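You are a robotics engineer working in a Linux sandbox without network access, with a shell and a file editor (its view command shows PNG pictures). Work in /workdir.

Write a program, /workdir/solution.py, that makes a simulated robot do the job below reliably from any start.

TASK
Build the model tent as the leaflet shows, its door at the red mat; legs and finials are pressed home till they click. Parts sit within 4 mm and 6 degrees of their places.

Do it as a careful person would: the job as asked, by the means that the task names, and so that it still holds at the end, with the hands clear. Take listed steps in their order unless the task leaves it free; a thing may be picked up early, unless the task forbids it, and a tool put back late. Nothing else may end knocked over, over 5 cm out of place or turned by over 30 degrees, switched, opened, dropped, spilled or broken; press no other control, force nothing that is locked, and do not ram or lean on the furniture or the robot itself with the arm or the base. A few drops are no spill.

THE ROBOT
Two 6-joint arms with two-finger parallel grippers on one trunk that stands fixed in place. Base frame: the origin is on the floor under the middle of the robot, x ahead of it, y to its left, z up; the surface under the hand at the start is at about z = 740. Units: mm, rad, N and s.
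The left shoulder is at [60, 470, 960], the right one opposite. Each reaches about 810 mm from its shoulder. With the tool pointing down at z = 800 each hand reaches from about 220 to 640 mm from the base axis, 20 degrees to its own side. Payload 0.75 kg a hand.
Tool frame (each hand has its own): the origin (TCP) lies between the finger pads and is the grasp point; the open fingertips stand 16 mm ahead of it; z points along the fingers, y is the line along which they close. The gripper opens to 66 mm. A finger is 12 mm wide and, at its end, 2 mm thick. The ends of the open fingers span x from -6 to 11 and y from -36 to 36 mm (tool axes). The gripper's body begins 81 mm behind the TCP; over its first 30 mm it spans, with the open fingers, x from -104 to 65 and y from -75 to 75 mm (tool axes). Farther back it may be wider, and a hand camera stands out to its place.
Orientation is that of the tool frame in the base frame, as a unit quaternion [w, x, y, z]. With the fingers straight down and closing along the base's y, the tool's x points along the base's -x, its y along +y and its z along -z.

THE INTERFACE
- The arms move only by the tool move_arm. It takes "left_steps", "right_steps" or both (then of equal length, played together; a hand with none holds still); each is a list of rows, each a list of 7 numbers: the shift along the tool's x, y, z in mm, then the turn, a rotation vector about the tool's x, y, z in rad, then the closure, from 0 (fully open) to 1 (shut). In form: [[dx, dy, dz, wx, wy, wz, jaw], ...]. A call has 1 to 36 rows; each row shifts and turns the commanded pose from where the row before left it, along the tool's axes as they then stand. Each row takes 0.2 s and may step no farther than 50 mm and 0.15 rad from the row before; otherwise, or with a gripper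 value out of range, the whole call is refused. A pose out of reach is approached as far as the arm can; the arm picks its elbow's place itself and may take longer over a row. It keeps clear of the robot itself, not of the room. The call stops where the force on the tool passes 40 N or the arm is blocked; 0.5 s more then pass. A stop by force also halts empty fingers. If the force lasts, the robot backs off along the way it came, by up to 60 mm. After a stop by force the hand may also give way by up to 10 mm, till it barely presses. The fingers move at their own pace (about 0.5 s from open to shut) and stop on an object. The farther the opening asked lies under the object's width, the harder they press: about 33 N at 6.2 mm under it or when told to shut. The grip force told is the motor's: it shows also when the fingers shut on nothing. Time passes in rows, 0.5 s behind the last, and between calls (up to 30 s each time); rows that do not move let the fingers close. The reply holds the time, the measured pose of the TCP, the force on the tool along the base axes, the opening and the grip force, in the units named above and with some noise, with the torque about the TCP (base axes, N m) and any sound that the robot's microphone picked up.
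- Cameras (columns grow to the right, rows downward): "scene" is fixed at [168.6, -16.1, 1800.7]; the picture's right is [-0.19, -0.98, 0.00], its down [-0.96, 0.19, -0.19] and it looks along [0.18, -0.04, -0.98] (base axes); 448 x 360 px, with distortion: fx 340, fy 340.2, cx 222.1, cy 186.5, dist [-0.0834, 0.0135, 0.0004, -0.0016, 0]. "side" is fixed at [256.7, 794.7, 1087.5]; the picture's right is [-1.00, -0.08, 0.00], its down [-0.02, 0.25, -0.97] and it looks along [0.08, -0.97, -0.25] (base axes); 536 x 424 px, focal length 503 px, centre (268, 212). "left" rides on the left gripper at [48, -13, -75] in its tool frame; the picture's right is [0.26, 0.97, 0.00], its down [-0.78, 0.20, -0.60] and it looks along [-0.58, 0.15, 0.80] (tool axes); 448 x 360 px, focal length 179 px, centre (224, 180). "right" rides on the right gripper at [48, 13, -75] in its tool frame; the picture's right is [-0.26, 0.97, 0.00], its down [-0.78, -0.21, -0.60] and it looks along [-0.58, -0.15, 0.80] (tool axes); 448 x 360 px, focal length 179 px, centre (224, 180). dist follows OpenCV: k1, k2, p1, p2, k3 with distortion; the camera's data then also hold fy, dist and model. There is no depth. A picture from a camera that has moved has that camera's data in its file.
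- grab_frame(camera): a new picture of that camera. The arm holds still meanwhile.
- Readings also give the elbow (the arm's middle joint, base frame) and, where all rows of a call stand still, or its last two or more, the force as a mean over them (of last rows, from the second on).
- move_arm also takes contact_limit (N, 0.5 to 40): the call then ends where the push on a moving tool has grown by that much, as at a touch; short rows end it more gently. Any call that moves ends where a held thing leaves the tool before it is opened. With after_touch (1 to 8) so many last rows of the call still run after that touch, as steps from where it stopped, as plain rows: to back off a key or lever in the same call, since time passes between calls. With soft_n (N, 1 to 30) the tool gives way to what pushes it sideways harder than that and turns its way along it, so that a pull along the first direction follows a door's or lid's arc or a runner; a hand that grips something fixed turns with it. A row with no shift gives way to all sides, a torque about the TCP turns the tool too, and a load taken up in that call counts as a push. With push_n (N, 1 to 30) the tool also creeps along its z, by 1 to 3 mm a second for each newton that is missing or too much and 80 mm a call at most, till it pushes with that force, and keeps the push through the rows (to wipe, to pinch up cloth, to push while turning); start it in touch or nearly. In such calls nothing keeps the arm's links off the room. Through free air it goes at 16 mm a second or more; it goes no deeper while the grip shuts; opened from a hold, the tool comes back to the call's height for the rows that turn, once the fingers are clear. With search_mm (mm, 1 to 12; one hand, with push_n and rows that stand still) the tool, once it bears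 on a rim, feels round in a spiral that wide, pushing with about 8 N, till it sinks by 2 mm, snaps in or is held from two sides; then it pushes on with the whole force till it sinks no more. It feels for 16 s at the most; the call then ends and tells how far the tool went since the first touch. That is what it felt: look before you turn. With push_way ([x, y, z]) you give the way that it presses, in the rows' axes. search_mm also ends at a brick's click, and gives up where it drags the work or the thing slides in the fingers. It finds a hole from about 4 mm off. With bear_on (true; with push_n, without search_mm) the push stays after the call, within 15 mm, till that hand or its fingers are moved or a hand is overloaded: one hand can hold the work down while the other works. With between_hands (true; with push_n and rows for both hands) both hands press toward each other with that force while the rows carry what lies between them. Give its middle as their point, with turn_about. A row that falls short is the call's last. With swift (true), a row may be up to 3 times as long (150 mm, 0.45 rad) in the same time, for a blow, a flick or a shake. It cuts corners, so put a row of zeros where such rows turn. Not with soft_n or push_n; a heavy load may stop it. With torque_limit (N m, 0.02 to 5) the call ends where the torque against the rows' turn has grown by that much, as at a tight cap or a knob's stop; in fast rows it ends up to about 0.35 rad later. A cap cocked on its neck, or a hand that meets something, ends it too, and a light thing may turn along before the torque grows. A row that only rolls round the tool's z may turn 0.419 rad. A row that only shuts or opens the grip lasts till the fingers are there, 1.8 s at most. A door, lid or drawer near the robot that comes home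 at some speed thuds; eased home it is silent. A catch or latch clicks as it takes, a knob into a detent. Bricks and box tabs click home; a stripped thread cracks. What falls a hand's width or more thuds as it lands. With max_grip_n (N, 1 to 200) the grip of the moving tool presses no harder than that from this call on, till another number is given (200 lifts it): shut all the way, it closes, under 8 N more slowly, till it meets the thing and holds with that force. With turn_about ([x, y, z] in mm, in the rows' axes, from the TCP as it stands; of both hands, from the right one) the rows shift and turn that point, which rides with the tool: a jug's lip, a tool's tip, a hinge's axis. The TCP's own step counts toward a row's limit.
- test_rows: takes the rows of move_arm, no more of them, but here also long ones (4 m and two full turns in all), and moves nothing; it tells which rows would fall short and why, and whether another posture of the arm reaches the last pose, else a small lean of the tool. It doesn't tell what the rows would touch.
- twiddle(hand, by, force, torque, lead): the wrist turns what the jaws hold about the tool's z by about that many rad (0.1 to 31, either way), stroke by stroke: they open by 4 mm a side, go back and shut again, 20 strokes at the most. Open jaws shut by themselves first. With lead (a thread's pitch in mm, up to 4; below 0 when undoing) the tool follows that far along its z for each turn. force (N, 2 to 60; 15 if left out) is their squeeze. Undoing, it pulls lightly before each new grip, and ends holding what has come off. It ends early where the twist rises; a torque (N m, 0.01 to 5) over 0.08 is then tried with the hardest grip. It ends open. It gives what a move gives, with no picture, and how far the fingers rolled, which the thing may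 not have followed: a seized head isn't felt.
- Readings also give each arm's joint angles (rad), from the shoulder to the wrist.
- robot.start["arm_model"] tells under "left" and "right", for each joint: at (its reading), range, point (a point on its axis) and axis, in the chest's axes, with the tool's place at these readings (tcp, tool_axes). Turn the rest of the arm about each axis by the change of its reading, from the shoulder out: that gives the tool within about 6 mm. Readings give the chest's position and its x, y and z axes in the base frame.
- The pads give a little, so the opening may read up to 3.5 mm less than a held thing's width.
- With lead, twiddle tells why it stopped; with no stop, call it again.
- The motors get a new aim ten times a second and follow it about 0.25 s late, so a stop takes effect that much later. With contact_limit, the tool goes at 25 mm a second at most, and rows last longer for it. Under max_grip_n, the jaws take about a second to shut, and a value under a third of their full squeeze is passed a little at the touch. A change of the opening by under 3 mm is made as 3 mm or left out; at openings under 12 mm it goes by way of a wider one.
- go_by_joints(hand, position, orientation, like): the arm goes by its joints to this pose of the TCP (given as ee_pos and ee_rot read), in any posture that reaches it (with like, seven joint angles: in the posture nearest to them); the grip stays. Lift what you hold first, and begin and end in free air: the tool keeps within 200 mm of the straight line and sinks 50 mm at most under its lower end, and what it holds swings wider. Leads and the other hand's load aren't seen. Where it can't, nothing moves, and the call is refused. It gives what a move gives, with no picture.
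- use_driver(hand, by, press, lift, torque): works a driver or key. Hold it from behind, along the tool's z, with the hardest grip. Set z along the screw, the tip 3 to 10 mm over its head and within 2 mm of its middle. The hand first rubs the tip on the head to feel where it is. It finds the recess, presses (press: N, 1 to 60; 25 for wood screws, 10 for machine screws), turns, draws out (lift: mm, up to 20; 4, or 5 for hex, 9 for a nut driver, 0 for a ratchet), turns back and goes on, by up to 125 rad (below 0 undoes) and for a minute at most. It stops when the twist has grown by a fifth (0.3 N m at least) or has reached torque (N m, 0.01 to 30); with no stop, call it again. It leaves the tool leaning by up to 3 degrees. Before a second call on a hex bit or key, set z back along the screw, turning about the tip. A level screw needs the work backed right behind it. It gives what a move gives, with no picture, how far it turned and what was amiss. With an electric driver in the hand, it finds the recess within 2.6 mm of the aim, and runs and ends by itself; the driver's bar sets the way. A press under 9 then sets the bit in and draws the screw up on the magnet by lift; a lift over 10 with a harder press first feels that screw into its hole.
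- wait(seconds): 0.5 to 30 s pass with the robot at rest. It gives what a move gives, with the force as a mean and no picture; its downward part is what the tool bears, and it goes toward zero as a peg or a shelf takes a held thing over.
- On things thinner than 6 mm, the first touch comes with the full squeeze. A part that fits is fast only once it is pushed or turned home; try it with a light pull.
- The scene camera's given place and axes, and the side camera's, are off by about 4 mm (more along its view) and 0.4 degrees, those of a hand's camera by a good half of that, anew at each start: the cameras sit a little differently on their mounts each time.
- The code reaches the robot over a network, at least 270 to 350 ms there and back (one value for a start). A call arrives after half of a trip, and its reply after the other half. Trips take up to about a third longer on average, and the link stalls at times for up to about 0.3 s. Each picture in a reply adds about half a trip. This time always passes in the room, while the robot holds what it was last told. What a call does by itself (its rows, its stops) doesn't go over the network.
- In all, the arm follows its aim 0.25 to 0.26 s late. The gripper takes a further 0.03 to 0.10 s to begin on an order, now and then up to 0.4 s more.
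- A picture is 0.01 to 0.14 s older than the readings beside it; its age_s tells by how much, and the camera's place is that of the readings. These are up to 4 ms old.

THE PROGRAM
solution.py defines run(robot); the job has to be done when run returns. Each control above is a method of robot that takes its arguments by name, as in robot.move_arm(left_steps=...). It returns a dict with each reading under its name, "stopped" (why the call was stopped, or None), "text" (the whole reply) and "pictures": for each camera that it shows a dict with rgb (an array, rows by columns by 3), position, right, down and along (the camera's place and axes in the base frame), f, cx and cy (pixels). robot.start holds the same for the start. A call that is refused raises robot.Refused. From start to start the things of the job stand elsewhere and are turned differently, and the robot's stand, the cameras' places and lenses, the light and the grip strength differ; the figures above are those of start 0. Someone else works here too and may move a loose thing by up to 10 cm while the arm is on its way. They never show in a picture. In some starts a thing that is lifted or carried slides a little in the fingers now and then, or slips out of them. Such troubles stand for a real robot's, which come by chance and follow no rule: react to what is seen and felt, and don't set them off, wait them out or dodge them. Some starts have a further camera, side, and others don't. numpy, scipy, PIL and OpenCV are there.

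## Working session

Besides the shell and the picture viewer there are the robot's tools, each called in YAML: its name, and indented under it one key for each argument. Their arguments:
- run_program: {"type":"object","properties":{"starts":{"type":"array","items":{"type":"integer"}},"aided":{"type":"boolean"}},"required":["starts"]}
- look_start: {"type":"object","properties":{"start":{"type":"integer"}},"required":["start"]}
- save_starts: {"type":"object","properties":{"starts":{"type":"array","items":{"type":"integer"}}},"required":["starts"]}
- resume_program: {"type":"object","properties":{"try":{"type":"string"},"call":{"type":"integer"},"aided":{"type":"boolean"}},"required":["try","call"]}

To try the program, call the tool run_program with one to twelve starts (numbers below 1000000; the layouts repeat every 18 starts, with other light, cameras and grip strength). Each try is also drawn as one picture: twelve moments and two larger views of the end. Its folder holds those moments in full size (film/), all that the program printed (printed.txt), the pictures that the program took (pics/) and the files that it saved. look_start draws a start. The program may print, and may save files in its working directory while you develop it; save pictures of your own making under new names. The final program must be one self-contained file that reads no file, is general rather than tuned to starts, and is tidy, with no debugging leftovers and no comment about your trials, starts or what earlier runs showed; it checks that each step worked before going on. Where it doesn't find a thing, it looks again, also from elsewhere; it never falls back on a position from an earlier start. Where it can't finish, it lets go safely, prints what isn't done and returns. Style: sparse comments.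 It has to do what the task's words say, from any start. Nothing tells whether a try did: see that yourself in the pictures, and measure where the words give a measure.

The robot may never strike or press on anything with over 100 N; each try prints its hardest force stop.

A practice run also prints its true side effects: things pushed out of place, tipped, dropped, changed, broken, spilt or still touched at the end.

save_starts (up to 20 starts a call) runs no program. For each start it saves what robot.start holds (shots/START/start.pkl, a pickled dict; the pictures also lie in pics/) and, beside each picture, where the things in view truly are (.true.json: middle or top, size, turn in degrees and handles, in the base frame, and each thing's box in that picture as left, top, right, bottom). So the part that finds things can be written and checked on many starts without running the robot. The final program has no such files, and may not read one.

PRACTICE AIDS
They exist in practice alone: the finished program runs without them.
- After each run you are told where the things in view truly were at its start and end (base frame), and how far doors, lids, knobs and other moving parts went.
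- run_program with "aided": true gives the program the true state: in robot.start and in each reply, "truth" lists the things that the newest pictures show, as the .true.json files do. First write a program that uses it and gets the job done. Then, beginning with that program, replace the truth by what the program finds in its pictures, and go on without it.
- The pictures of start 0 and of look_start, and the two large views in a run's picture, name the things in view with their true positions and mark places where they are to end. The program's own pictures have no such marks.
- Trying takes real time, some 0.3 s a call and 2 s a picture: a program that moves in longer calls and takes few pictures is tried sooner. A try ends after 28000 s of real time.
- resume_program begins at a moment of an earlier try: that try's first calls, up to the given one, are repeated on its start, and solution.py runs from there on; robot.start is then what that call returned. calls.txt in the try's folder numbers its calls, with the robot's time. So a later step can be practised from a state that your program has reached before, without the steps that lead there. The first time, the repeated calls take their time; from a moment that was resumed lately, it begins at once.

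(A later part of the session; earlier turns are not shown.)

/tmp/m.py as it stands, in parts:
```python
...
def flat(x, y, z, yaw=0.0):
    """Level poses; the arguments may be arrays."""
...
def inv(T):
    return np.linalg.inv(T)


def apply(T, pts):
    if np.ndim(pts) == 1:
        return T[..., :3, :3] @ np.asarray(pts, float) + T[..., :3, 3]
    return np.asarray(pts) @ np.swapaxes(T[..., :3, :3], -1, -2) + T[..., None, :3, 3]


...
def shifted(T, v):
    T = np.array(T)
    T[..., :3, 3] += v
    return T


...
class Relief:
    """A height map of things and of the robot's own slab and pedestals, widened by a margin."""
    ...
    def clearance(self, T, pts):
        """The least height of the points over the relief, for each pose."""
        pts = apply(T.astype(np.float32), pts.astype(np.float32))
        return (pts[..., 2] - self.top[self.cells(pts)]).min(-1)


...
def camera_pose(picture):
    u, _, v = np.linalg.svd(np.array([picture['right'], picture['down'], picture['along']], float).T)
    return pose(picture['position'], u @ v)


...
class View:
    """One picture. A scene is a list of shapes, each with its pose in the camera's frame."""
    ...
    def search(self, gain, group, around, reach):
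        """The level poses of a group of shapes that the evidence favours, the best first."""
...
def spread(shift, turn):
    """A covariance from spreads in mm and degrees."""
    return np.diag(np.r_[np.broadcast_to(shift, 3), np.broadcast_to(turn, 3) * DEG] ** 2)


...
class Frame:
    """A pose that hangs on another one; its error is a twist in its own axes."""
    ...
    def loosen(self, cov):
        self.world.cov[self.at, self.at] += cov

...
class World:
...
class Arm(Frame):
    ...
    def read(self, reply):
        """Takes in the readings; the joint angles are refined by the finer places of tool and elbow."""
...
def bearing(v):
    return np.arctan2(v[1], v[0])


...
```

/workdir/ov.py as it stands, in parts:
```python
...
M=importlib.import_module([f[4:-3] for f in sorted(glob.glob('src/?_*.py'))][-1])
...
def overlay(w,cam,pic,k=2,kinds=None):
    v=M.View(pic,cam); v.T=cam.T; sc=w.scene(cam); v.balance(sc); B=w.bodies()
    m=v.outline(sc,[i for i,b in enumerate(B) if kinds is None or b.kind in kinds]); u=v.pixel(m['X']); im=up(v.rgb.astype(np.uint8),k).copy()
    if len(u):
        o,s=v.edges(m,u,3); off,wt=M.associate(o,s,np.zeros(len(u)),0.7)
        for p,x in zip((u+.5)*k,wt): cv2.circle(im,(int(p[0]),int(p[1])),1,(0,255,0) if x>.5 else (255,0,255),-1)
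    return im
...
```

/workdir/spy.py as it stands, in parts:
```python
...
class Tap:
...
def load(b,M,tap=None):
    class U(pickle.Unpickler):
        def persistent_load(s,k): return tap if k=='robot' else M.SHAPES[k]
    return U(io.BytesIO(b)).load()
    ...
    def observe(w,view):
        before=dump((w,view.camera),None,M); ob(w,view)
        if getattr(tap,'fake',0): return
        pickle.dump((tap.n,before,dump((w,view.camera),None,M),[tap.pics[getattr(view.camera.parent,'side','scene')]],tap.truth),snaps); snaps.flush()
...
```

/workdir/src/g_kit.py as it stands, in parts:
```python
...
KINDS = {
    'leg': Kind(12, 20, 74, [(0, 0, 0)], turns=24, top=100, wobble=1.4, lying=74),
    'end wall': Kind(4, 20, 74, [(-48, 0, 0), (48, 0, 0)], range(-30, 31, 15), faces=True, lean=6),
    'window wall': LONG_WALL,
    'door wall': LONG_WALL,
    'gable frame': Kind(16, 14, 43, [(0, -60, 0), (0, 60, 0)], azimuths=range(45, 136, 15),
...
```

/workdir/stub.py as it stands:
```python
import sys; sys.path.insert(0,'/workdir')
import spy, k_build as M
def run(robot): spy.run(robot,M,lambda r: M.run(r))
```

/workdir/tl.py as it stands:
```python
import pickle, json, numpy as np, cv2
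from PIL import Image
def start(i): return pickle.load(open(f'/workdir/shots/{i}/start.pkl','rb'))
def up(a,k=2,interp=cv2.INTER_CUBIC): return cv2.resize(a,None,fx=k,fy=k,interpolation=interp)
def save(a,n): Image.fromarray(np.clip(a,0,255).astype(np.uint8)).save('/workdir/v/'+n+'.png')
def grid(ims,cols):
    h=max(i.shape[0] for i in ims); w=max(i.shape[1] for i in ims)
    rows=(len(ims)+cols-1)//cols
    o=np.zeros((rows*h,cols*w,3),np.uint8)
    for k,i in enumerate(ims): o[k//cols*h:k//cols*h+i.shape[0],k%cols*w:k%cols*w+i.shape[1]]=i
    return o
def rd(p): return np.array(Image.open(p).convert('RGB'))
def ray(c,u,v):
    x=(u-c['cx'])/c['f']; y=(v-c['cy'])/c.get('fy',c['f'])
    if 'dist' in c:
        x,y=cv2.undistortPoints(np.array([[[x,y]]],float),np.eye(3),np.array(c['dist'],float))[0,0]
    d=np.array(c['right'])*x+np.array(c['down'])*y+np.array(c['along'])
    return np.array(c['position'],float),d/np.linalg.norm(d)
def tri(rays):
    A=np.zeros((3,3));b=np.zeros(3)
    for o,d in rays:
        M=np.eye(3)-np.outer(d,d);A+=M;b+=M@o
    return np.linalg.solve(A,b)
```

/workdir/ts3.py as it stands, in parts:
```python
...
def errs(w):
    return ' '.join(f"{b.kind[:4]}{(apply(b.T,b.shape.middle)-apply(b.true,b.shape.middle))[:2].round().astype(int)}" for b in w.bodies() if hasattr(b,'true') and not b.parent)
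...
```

View /workdir/runs/023_start186/film.png

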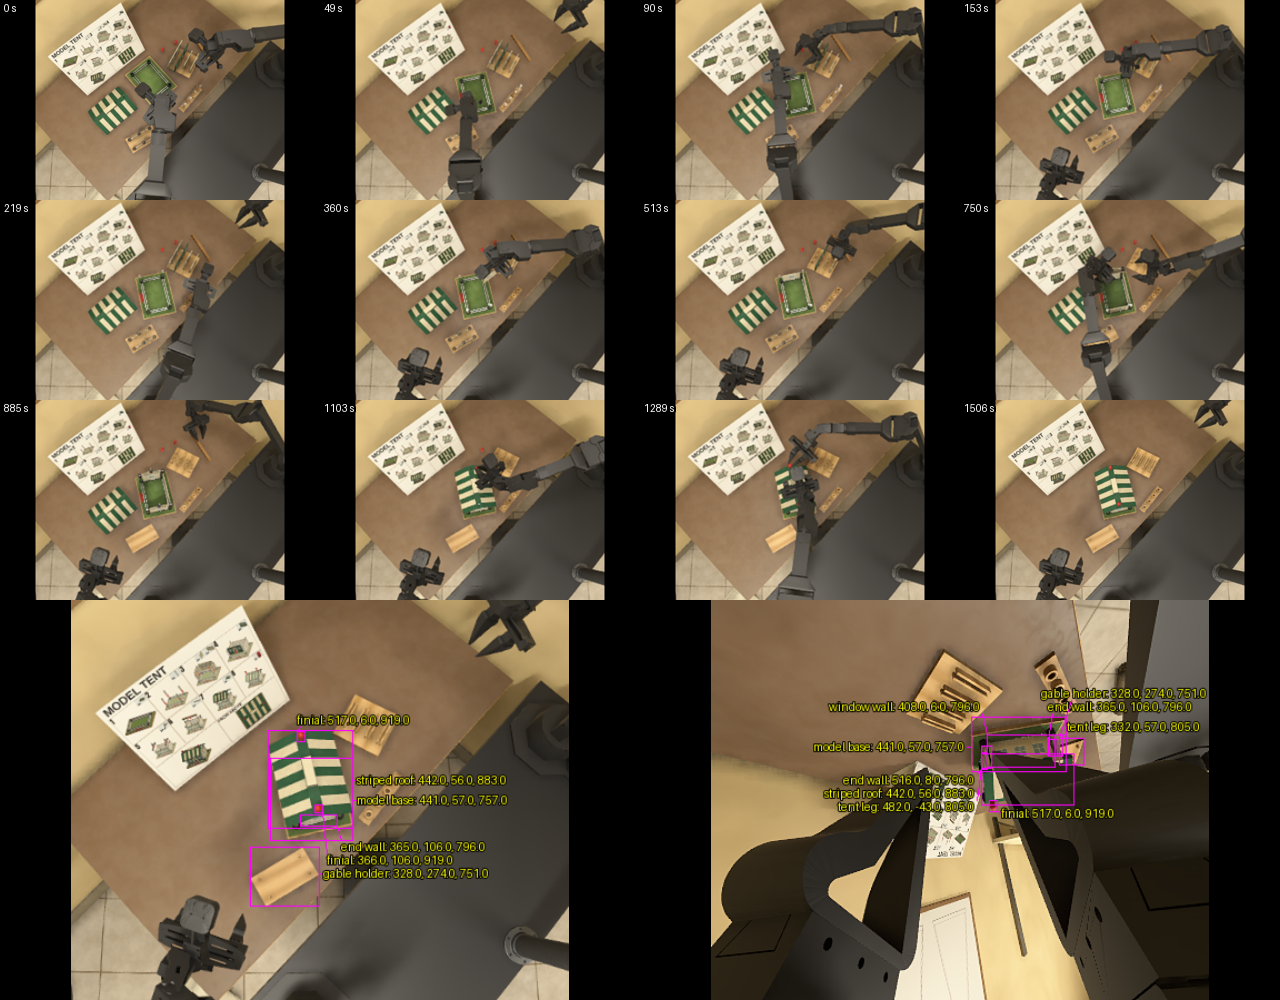

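```bash
cd /workdir && grep -n -i -E "stop|limit" runs/023_start186/calls.txt | cut -c1-200 | head; tail -3 runs/023_start186/calls.txt | cut -c1-200; cp stub.py solution.py
```

```text
678 1494.1 s move_arm
679 1502.1 s move_arm
680 1506.0 s move_arm
```

run_program:
  starts: [183,186,189,184]
  aided: true

```text
start 183: the program ran to its end; ended at 1206 s after 489 calls; force stops 0; side effects: none; picture: runs/024_start183/film.png
truly, at the start (base frame, mm): model base middle [498.0, 35.0, 757.0], turned 12.0 degrees; end wall middle [394.0, -285.0, 791.0], turned -114.0 degrees; end wall middle [429.0, -301.0, 791.0], turned -114.0 degrees; door wall middle [463.0, -317.0, 791.0], turned -114.0 degrees; window wall middle [498.0, -332.0, 791.0], turned -114.0 degrees; gable frame middle [314.0, 282.0, 788.0], turned 28.0 degrees; gable frame middle [360.0, 307.0, 788.0], turned 28.0 degrees; ridge pole middle [507.0, -109.0, 746.0], turned 179.0 degrees; striped roof middle [542.0, 338.0, 778.0], turned 83.0 degrees; tent leg middle [291.0, 155.0, 800.0], turned -88.0 degrees; tent leg middle [292.0, 113.0, 800.0], turned -88.0 degrees; tent leg middle [293.0, 71.0, 800.0], turned -88.0 degrees; tent leg middle [294.0, 29.0, 800.0], turned -88.0 degrees; finial middle [290.0, -101.0, 748.0], turned 146.0 degrees; finial middle [563.0, -167.0, 748.0], turned -130.0 degrees; gable holder middle [337.0, 294.0, 751.0], turned -62.0 degrees
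truly, at the end (base frame, mm): model base middle [463.0, 59.0, 757.0], turned 59.0 degrees; end wall middle [509.0, 136.0, 796.0], turned -31.0 degrees; end wall middle [417.0, -18.0, 796.0], turned -31.0 degrees; door wall middle [514.0, 28.0, 796.0], turned -121.0 degrees; window wall middle [412.0, 90.0, 796.0], turned -121.0 degrees; gable frame middle [509.0, 136.0, 879.0], turned 59.0 degrees; gable frame middle [417.0, -18.0, 879.0], turned -121.0 degrees; ridge pole middle [463.0, 59.0, 896.0], turned -120.0 degrees; striped roof middle [463.0, 59.0, 883.0], turned 60.0 degrees; tent leg middle [458.0, 167.0, 805.0], turned 29.0 degrees; tent leg middle [366.0, 12.0, 805.0], turned 44.0 degrees; tent leg middle [469.0, -49.0, 805.0], turned -104.0 degrees; tent leg middle [561.0, 106.0, 805.0], turned -154.0 degrees; finial middle [509.0, 136.0, 919.0], turned -134.0 degrees; finial middle [417.0, -18.0, 919.0], turned 179.0 degrees; gable holder middle [338.0, 294.0, 751.0], turned -62.0 degrees
The tent is built.
calls 489 time 1205.5 real 1359 cpu 54

start 186: the program ran to its end; ended at 1253 s after 528 calls; force stops 0; side effects: none; picture: runs/024_start186/film.png
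truly, at the start (base frame, mm): model base middle [515.0, 15.0, 757.0], turned 174.0 degrees; end wall middle [403.0, -209.0, 791.0], turned -75.0 degrees; end wall middle [439.0, -199.0, 791.0], turned -75.0 degrees; door wall middle [476.0, -189.0, 791.0], turned -75.0 degrees; window wall middle [513.0, -179.0, 791.0], turned -75.0 degrees; gable frame middle [302.0, 282.0, 788.0], turned -16.0 degrees; gable frame middle [352.0, 268.0, 788.0], turned -16.0 degrees; ridge pole middle [448.0, -339.0, 746.0], turned 164.0 degrees; striped roof middle [551.0, 277.0, 778.0], turned -95.0 degrees; tent leg middle [282.0, 2.0, 800.0], turned -87.0 degrees; tent leg middle [284.0, -39.0, 800.0], turned -87.0 degrees; tent leg middle [287.0, -81.0, 800.0], turned -87.0 degrees; tent leg middle [289.0, -123.0, 800.0], turned -87.0 degrees; finial middle [600.0, -167.0, 748.0], turned -73.0 degrees; finial middle [577.0, -261.0, 748.0], turned 122.0 degrees; gable holder middle [327.0, 275.0, 751.0], turned -106.0 degrees
truly, at the end (base frame, mm): model base middle [451.0, 57.0, 757.0], turned 146.0 degrees; end wall middle [377.0, 107.0, 796.0], turned -124.0 degrees; end wall middle [526.0, 6.0, 796.0], turned -124.0 degrees; door wall middle [484.0, 106.0, 796.0], turned -34.0 degrees; window wall middle [417.0, 7.0, 796.0], turned 146.0 degrees; gable frame middle [526.0, 6.0, 879.0], turned -34.0 degrees; gable frame middle [377.0, 106.0, 879.0], turned 146.0 degrees; ridge pole middle [451.0, 56.0, 896.0], turned 146.0 degrees; striped roof middle [452.0, 57.0, 883.0], turned -34.0 degrees; tent leg middle [559.0, 56.0, 805.0], turned 25.0 degrees; tent leg middle [492.0, -43.0, 805.0], turned -17.0 degrees; tent leg middle [410.0, 157.0, 805.0], turned -154.0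 degrees; tent leg middle [343.0, 57.0, 805.0], turned -168.0 degrees; finial middle [527.0, 5.0, 919.0], turned -76.0 degrees; finial middle [378.0, 106.0, 919.0], turned -173.0 degrees; gable holder middle [328.0, 275.0, 751.0], turned -105.0 degrees
Setback: the finial has moved
Setback: the finial has moved
The tent is built.
calls 528 time 1252.8 real 1428 cpu 61

start 189: the program ran to its end; ended at 1228 s after 514 calls; force stops 0; side effects: none; picture: runs/024_start189/film.png
truly, at the start (base frame, mm): model base middle [469.0, 17.0, 757.0], turned 92.0 degrees; end wall middle [429.0, -306.0, 791.0], turned -72.0 degrees; end wall middle [466.0, -294.0, 791.0], turned -72.0 degrees; door wall middle [502.0, -282.0, 791.0], turned -72.0 degrees; window wall middle [538.0, -271.0, 791.0], turned -72.0 degrees; gable frame middle [270.0, 246.0, 788.0], turned -1.0 degrees; gable frame middle [322.0, 246.0, 788.0], turned -1.0 degrees; ridge pole middle [289.0, -299.0, 746.0], turned -60.0 degrees; striped roof middle [548.0, 291.0, 778.0], turned 83.0 degrees; tent leg middle [239.0, 106.0, 800.0], turned -52.0 degrees; tent leg middle [265.0, 73.0, 800.0], turned -52.0 degrees; tent leg middle [291.0, 40.0, 800.0], turned -52.0 degrees; tent leg middle [317.0, 7.0, 800.0], turned -52.0 degrees; finial middle [306.0, -130.0, 748.0], turned -176.0 degrees; finial middle [368.0, -145.0, 748.0], turned 92.0 degrees; gable holder middle [296.0, 246.0, 751.0], turned -91.0 degrees
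truly, at the end (base frame, mm): model base middle [469.0, 18.0, 757.0], turned 92.0 degrees; end wall middle [467.0, 108.0, 796.0], turned 2.0 degrees; end wall middle [472.0, -73.0, 796.0], turned 2.0 degrees; door wall middle [529.0, 19.0, 796.0], turned -88.0 degrees; window wall middle [409.0, 15.0, 796.0], turned -88.0 degrees; gable frame middle [466.0, 107.0, 879.0], turned -88.0 degrees; gable frame middle [472.0, -73.0, 879.0], turned 92.0 degrees; ridge pole middle [469.0, 17.0, 896.0], turned -88.0 degrees; striped roof middle [468.0, 17.0, 883.0], turned 92.0 degrees; tent leg middle [526.0, 110.0, 805.0], turned 107.0 degrees; tent leg middle [406.0, 105.0, 805.0], turned 46.0 degrees; tent leg middle [412.0, -75.0, 805.0], turned -148.0 degrees; tent leg middle [532.0, -70.0, 805.0], turned -148.0 degrees; finial middle [466.0, 107.0, 919.0], turned 178.0 degrees; finial middle [472.0, -73.0, 919.0], turned 121.0 degrees; gable holder middle [298.0, 245.0, 751.0], turned -91.0 degrees
Setback: the finial has moved
Setback: the finial has moved
The tent is built.
calls 514 time 1227.3 real 1431 cpu 59

start 184: the program ran to its end; ended at 1332 s after 541 calls; force stops 0; side effects: none; picture: runs/024_start184/film.png
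truly, at the start (base frame, mm): model base middle [506.0, -55.0, 757.0], turned -52.0 degrees; end wall middle [436.0, -335.0, 791.0], turned -83.0 degrees; end wall middle [473.0, -331.0, 791.0], turned -83.0 degrees; door wall middle [511.0, -326.0, 791.0], turned -83.0 degrees; window wall middle [549.0, -321.0, 791.0], turned -83.0 degrees; gable frame middle [333.0, 250.0, 788.0], turned 3.0 degrees; gable frame middle [384.0, 253.0, 788.0], turned 3.0 degrees; ridge pole middle [350.0, -429.0, 746.0], turned -112.0 degrees; striped roof middle [635.0, 294.0, 778.0], turned -14.0 degrees; tent leg middle [296.0, 68.0, 800.0], turned -99.0 degrees; tent leg middle [290.0, 26.0, 800.0], turned -99.0 degrees; tent leg middle [284.0, -15.0, 800.0], turned -99.0 degrees; tent leg middle [278.0, -57.0, 800.0], turned -99.0 degrees; finial middle [274.0, -225.0, 748.0], turned -49.0 degrees; finial middle [627.0, -378.0, 748.0], turned -146.0 degrees; leg holder middle [287.0, 6.0, 753.0], turned -99.0 degrees
truly, at the end (base frame, mm): model base middle [455.0, -11.0, 757.0], turned -95.0 degrees; end wall middle [463.0, 78.0, 796.0], turned -5.0 degrees; end wall middle [446.0, -101.0, 796.0], turned -5.0 degrees; door wall middle [395.0, -7.0, 796.0], turned 85.0 degrees; window wall middle [514.0, -18.0, 796.0], turned -95.0 degrees; gable frame middle [462.0, 78.0, 879.0], turned -95.0 degrees; gable frame middle [447.0, -102.0, 879.0], turned 85.0 degrees; ridge pole middle [454.0, -13.0, 896.0], turned 85.0 degrees; striped roof middle [455.0, -13.0, 883.0], turned -95.0 degrees; tent leg middle [522.0, 73.0, 805.0], turned -17.0 degrees; tent leg middle [507.0, -106.0, 805.0], turned -140.0 degrees; tent leg middle [402.0, 84.0, 805.0], turned -20.0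 degrees; tent leg middle [387.0, -96.0, 805.0], turned 131.0 degrees; finial middle [447.0, -102.0, 919.0], turned -83.0 degrees; finial middle [462.0, 77.0, 919.0], turned 174.0 degrees; gable holder middle [360.0, 251.0, 751.0], turned -87.0 degrees
Setback: the finial has moved
Setback: the finial does not reach its place in this grip
Setback: the finial has moved
The tent is built.
calls 541 time 1331.8 real 1492 cpu 62
```

```bash
cd /workdir && cp sol_023.py solution.py; for r in 024_start186 024_start189 024_start184; do echo $r; grep -B6 -E "SETBACK" runs/$r/log.txt | grep -E "PICK|WEIGH|SETBACK|look|LAY" | sed -E 's/ t=.*//; s/ +/ /g; s/\[ /[/g; s/ \]/]/g' | cut -c1-130; done; for r in 183 186 189; do ls runs/023_start$r/pics | grep png | tail -90 | sed 's/.png//; s/_right/r/; s/_left/l/; s/_scene/s/' | tr '\n' ' '; echo; done
```

```text
024_start186
 461 PICK right finial [-8. -0. 23.] tilt65
 465 WEIGH finial moved [5.2 0.4 0.] turn [-0. -0. 172.9] finial[-2.8 -2.1 0.1]t85/85
 465 look r:base109/70 fini33/57 | finial[-2.8 -2.1 0.1]t85/85
 465 SETBACK in pick the finial has moved
 494 PICK right finial [-7. -4. 23.] tilt62
 498 WEIGH finial moved [-0.4 5.8 -0.] turn [0. -0. -173.2] finial[-2.5 -1.8 0.2]t85/86
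 498 look r:base233/72 fini32/52 | finial[-2.5 -1.8 0.2]t85/86
 498 SETBACK in pick the finial has moved
024_start189
 475 PICK right finial [-10. 1. 17.] tilt99
 479 look r:base350/72 fini33/48 | finial[-2.2 4.9 0.2]t85/86
 479 WEIGH finial moved [-0.2 -4.8 0.] turn [0. -0. 178.5] finial[-2.3 0.1 0.2]t85/86
 479 SETBACK in pick the finial has moved
 479 PICK right finial [-8. -0. 22.] tilt70
 482 WEIGH finial moved [-53.7 58.4 0.] turn [0. -0. -19.5] finial[-3. -0.4 0.2]t85/86
 482 look r:base250/74 fini43/62 | finial[-3. -0.4 0.2]t85/86
 482 SETBACK in pick the finial has moved
024_start184
 449 PICK right finial [-8. -0. 23.] tilt65
 453 look r:fini33/36 | finial[0.2 -2.1 0.1]t85/86
 453 WEIGH finial moved [3. 3.2 0.] turn [-0. 0. -179.] finial[3.2 1.1 0.1]t85/86
 453 SETBACK in pick the finial has moved
 467 LAY_DOWN right [280. -400. 748.] tilt92
 470 look r:fini43/63 | finial[1.3 -0.2 1.9]t90/87
 474 look r:fini41/57 base5/82 | finial[2.3 0.7 0.3]t88/86
 474 SETBACK the finial does not reach its place in this grip
 506 PICK right finial [-7. -0. 24.] tilt60
 510 look r:base52/68 fini30/37 wall31/32 | finial[2.9 -2. 0.2]t85/86
 510 WEIGH finial moved [-1.7 3.1 0.] turn [0. -0. -168.2] finial[1.2 1.1 0.2]t85/86
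 510 SETBACK in pick the finial has moved
397l 402r 403l 412r 413l 418r 420r 422r 426r 429l 430r 432l 433r 438l 439r 450l 451r 456l 458l 460l 463l 467r 468l 470r 471l 477r 478l 488r 489l 493r 495r 497r 503r 507l 508r 510l 511r 519l 520r 525r 528r 530r 532r 535r 540l 541r 543l 544r 550l 551r 553l 554r 560l 561r 563l 564r 568l 569r 571l 572r 576l 577r 579l 580r 585l 586r 588l 589r 595l 596r 598l 599r 603l 604r 606l 607r 615r 619r 622s 625r 628r 630r 632r 635r 639l 640r 642l 643r 653l 654r 
480l 482l 485l 489r 490l 492r 493l 503r 504l 509r 511r 515r 522r 527l 528r 530l 531r 536l 537r 543l 544r 546l 547r 554l 555r 557l 558r 565l 566r 568l 569r 574l 575r 583l 584r 587r 589r 591r 594r 599l 600r 602l 603r 608l 609r 611l 612r 619l 620r 622l 623r 628l 629r 635l 636r 639l 640r 645l 646r 648l 649r 654l 655r 657l 658r 663l 664r 670l 671r 673l 674r 679l 680r 682l 683r 693r 699r 702s 704r 706r 708r 713r 717l 718r 720l 721r 726l 727r 735l 736r 
409l 414r 416r 418r 424r 430l 431r 433l 434r 439l 440r 451l 452r 458l 460l 463l 466l 470r 471l 473r 474l 486r 487l 491r 493r 495r 498r 502l 503r 505l 506r 511l 512r 514l 515r 525l 526r 531r 534r 536r 538r 541r 545l 546r 548l 549r 554l 555r 561l 562r 564l 565r 570l 571r 573l 574r 581l 582r 584l 585r 591l 592r 594l 595r 602l 603r 605l 606r 611l 612r 614l 615r 622l 623r 625l 626r 635r 641r 645s 647r 649r 651r 653r 656r 660l 661r 663l 664r 672l 673r 
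```

```bash
cd /workdir && rm -f v/*.png; cat > t_crop.py <<'E'
import sys,cv2,numpy as np
from tl import *
from PIL import Image
ims=[]
for a in sys.argv[2:]:
    run,ns=a.split(':')
    for n in ns.split(','):
        f=f"runs/{run}/pics/{n[:-1]}_{ {'l':'left','r':'right'}[n[-1]] }.png"; im=np.array(Image.open(f).convert('RGB')); x=im.astype(float)
        red=((x[...,0]>2.2*x[...,1])&(x[...,0]>60)).astype(np.uint8); k,lab,st,c=cv2.connectedComponentsWithStats(red)
        i=1+np.argmax(st[1:,4]-0.01*np.hypot(*(c[1:]-[224,160]).T)**2) if k>1 else 0; cx,cy=np.clip(c[i].astype(int),40,[408,320])
        o=cv2.resize(im[cy-40:cy+40,cx-40:cx+40],None,fx=3,fy=3,interpolation=cv2.INTER_CUBIC); cv2.putText(o,run[-3:]+' '+n,(3,14),0,.5,(255,255,0),1); ims.append(o)
save(grid(ims,int(sys.argv[1])),'a')
E
python t_crop.py 6 023_start183:535r,543l,544r,553l,554r,606l 023_start186:594r,602l,603r,611l,612r,682l 023_start189:541r,548l,549r,564l,565r,625l
```

```text
(no output)
```

View /workdir/v/a.png

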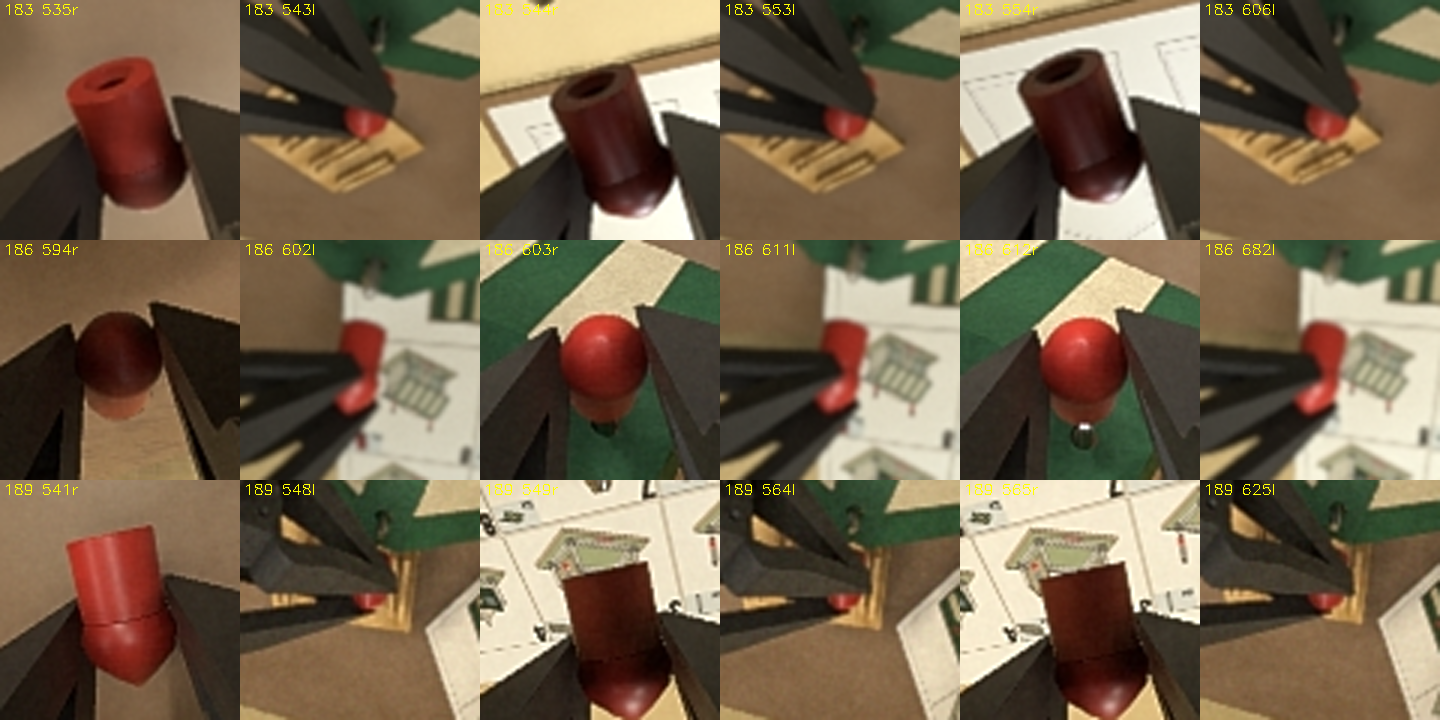

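```bash
cd /workdir && rm -f v/*.png; python - <<'E'
from tl import *
import numpy as np
from PIL import Image
L=[('183','528_right'),('183','543_left'),('183','544_right'),('189','536_right'),('189','548_left'),('189','549_right'),('186','591_right'),('186','602_left'),('186','603_right')]
save(grid([np.array(Image.open(f'runs/023_start{r}/pics/{n}.png').convert('RGB')) for r,n in L],3),'a')
E
```

```text
(no output)
```

View /workdir/v/a.png

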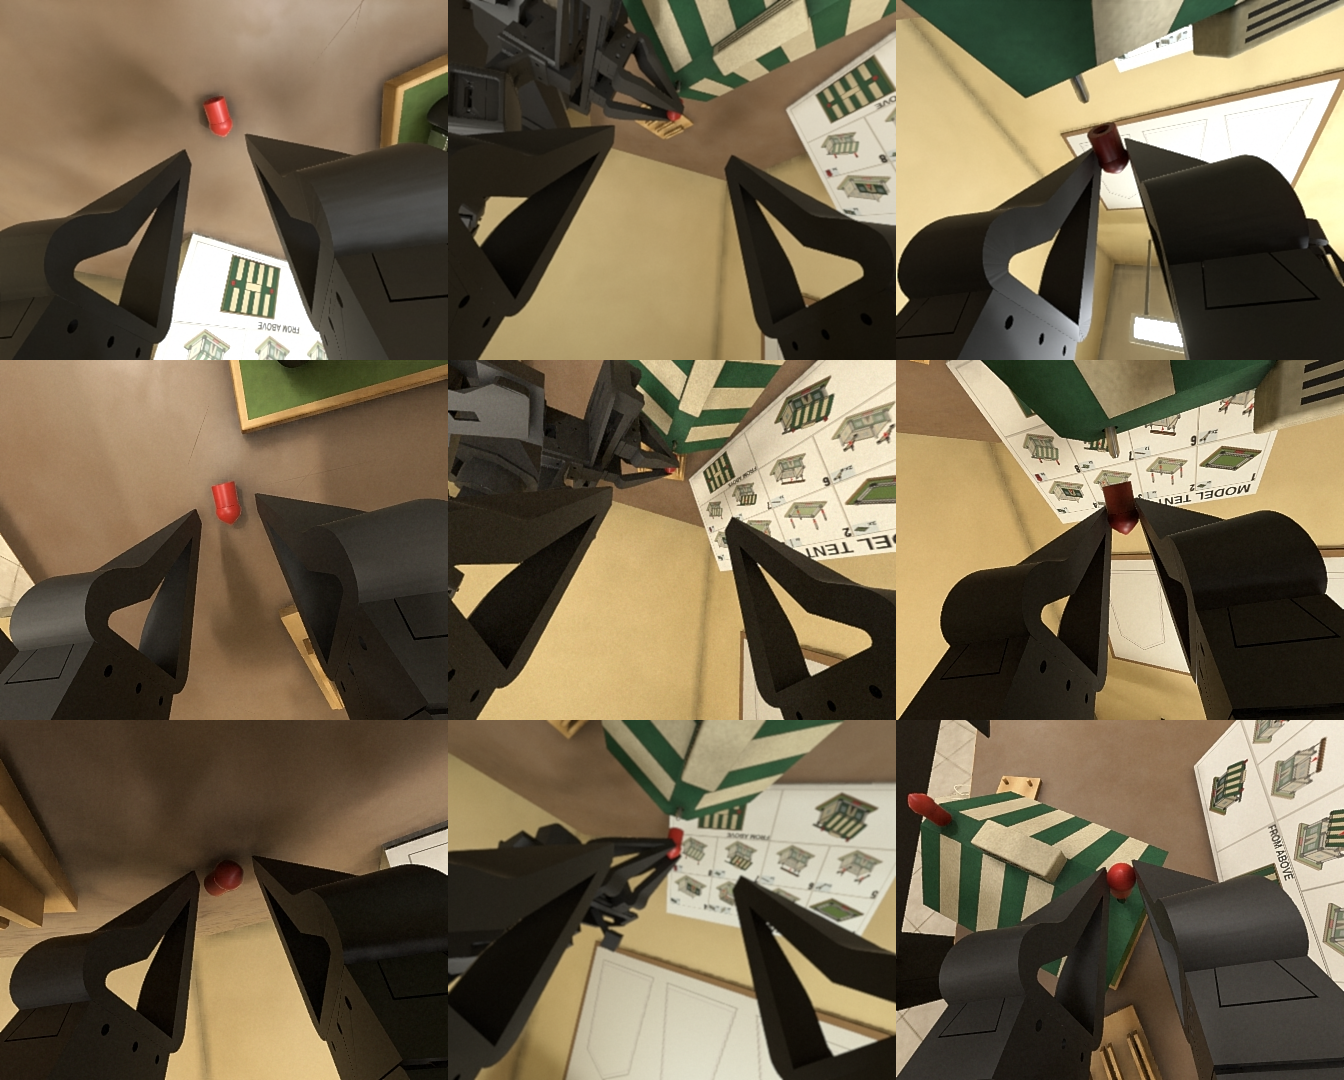

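```bash
cd /workdir && cat > t_fin.py <<'E'
import glob,re,sys,numpy as np
np.set_printoptions(precision=1,suppress=True)
out=[]
for f in sorted(sum([glob.glob(f'runs/{p}*/log.txt') for p in sys.argv[1:]],[])):
    txt=open(f).read()
    for m in re.finditer(r'(\d+) SEAT (\w+) base \[[^\]]*165\.\].*?(?=STATE|RECOVER|LEAVE|PUT_BACK)',txt,re.S):
        blk=m.group(0).split('\n'); fails=0; errs=[]; last=None; pushes=0
        for l in blk:
            g=re.search(r'T?rue-in-base\[(.*?)\] est\[(.*?)\]',l.replace('true','True'))
            if g: last=np.array(g.group(2).split(),float)-np.array(g.group(1).split(),float); errs.append(last)
            g=re.search(r'line \[(.*?)\] miss',l)
            if g and 14<float(g.group(1).split()[2])<26: fails+=1
            pushes+=' push ' in l
        tilt=re.search(r'SWING \w+ \[.*?\] tilt(\d+)','\n'.join(l for l in blk if 'SWING '+m.group(2) in l))
        out.append((fails,pushes,'PRESS_TOP' in m.group(0),f[5:17],m.group(1),tilt and tilt.group(1),errs[1] if len(errs)>1 else None))
print(len(out),np.bincount([o[0] for o in out]),'press_top',sum(o[2] for o in out))
E=np.array([o[-1] for o in out if o[-1] is not None]); print('rms',np.sqrt((E**2).mean(0)))
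for o in out:
    if o[0] or o[2]: print(*o)
E
python t_fin.py 018 019 021 022 024
```

```text
74 [69  3  1  1] press_top 0
rms [1.  0.8 0.7]
1 1 False 018_start36/ 407 85 [0.2 1.1 0.7]
2 1 False 018_start44/ 506 90 [-0.5 -1.   0.9]
1 1 False 021_start130 575 73 [ 0.8 -0.5  0.9]
3 1 False 021_start132 625 62 [-0.7  1.3  1. ]
1 1 False 022_start140 482 51 [0.3 0.9 0.9]
```

```bash
cd /workdir && sed -n 1,40p src/d_view.py | grep -n -A14 "class View"; grep -n -A6 "def camera_pose" src/*.py; cat runs/023_start183/pics/544_right.json | head -c 600
```

```text
src/d_view.py:37:def camera_pose(picture):
src/d_view.py-38-    u, _, v = np.linalg.svd(np.array([picture['right'], picture['down'], picture['along']], float).T)
src/d_view.py-39-    return pose(picture['position'], u @ v)
src/d_view.py-40-
src/d_view.py-41-
src/d_view.py-42-def pick_rows(table, rows):
src/d_view.py-43-    return {key: column[rows] for key, column in table.items()}
{"position": [344.0, 10.6, 892.4], "right": [0.1704, 0.9507, 0.259], "down": [-0.7078, -0.0648, 0.7034], "along": [0.6855, -0.3032, 0.6619], "f": 179.1, "cx": 224.0, "cy": 180.0, "age_s": 0.041}
```

```bash
cd /workdir && rm -f v/*.png; cat > t_cl.py <<'E'
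import sys,json; sys.path.insert(0,'src')
import spy,ov,numpy as np
from ov import M
from tl import *
from PIL import Image
S=spy.load(open('runs/024_start183/state_5.pkl','rb').read(),M) if 0 else None
import glob
S=spy.load(open(sorted(glob.glob('runs/024_start183/state_*'))[0],'rb').read(),M); mount=S.arms[1].mount; ims=[]
for r,n,(x,y,a) in (('183','544',(465,60,62)),('189','549',(469,19,92)),('186','603',(442,56,-33))):
    p=json.load(open(f'runs/023_start{r}/pics/{n}_right.json')); p['rgb']=np.array(Image.open(f'runs/023_start{r}/pics/{n}_right.png').convert('RGB'))
    w=M.World(); cam=M.Frame(w,None,M.camera_pose(p),M.spread(6,2)); roof=M.Frame(w,None,M.flat(x,y,844.5,a*M.DEG),M.spread(.3,.3),'roof')
    for k in range(3):
        v=M.View(p,cam); w.observe(v); cam.loosen(M.spread(2,1))
    T=cam.T@M.inv(mount); pin=M.apply(M.inv(roof.T),M.apply(T,M.PINCH-[0,0,2])); low=M.shifted(T,[0,0,76.5-pin[2]])
    print(r,v.found.values(),'pinch in roof',pin,'tilt',np.degrees(np.arccos(-T[2,2])).round(),'az',(np.degrees(M.bearing(T[:3,2]))-a)%360, [round(float(M.Relief([(roof.shape,roof.T)],m).clearance(low,M.KINDS['finial'].skin)),1) for m in (0,2,4)])
    ims.append(ov.overlay(w,cam,p,1))
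save(grid(ims,3),'a')
E
python t_cl.py
```

```text
183 dict_values([(232, np.float64(0.7769588510505102))]) pinch in roof [-86.9  -0.1 103.7] tilt 96.0 az 286.3797280639169 [3.3, -10.0, -13.5]
189 dict_values([(315, np.float64(0.6522717407185039))]) pinch in roof [-93.    1.7 101.1] tilt 73.0 az 250.1529624818611 [7.6, 7.3, 7.3]
186 dict_values([(866, np.float64(0.3482958124728541))]) pinch in roof [ 96.4  -3.4 113.9] tilt 55.0 az 115.3940037713223 [3.9, 3.9, 3.9]
```

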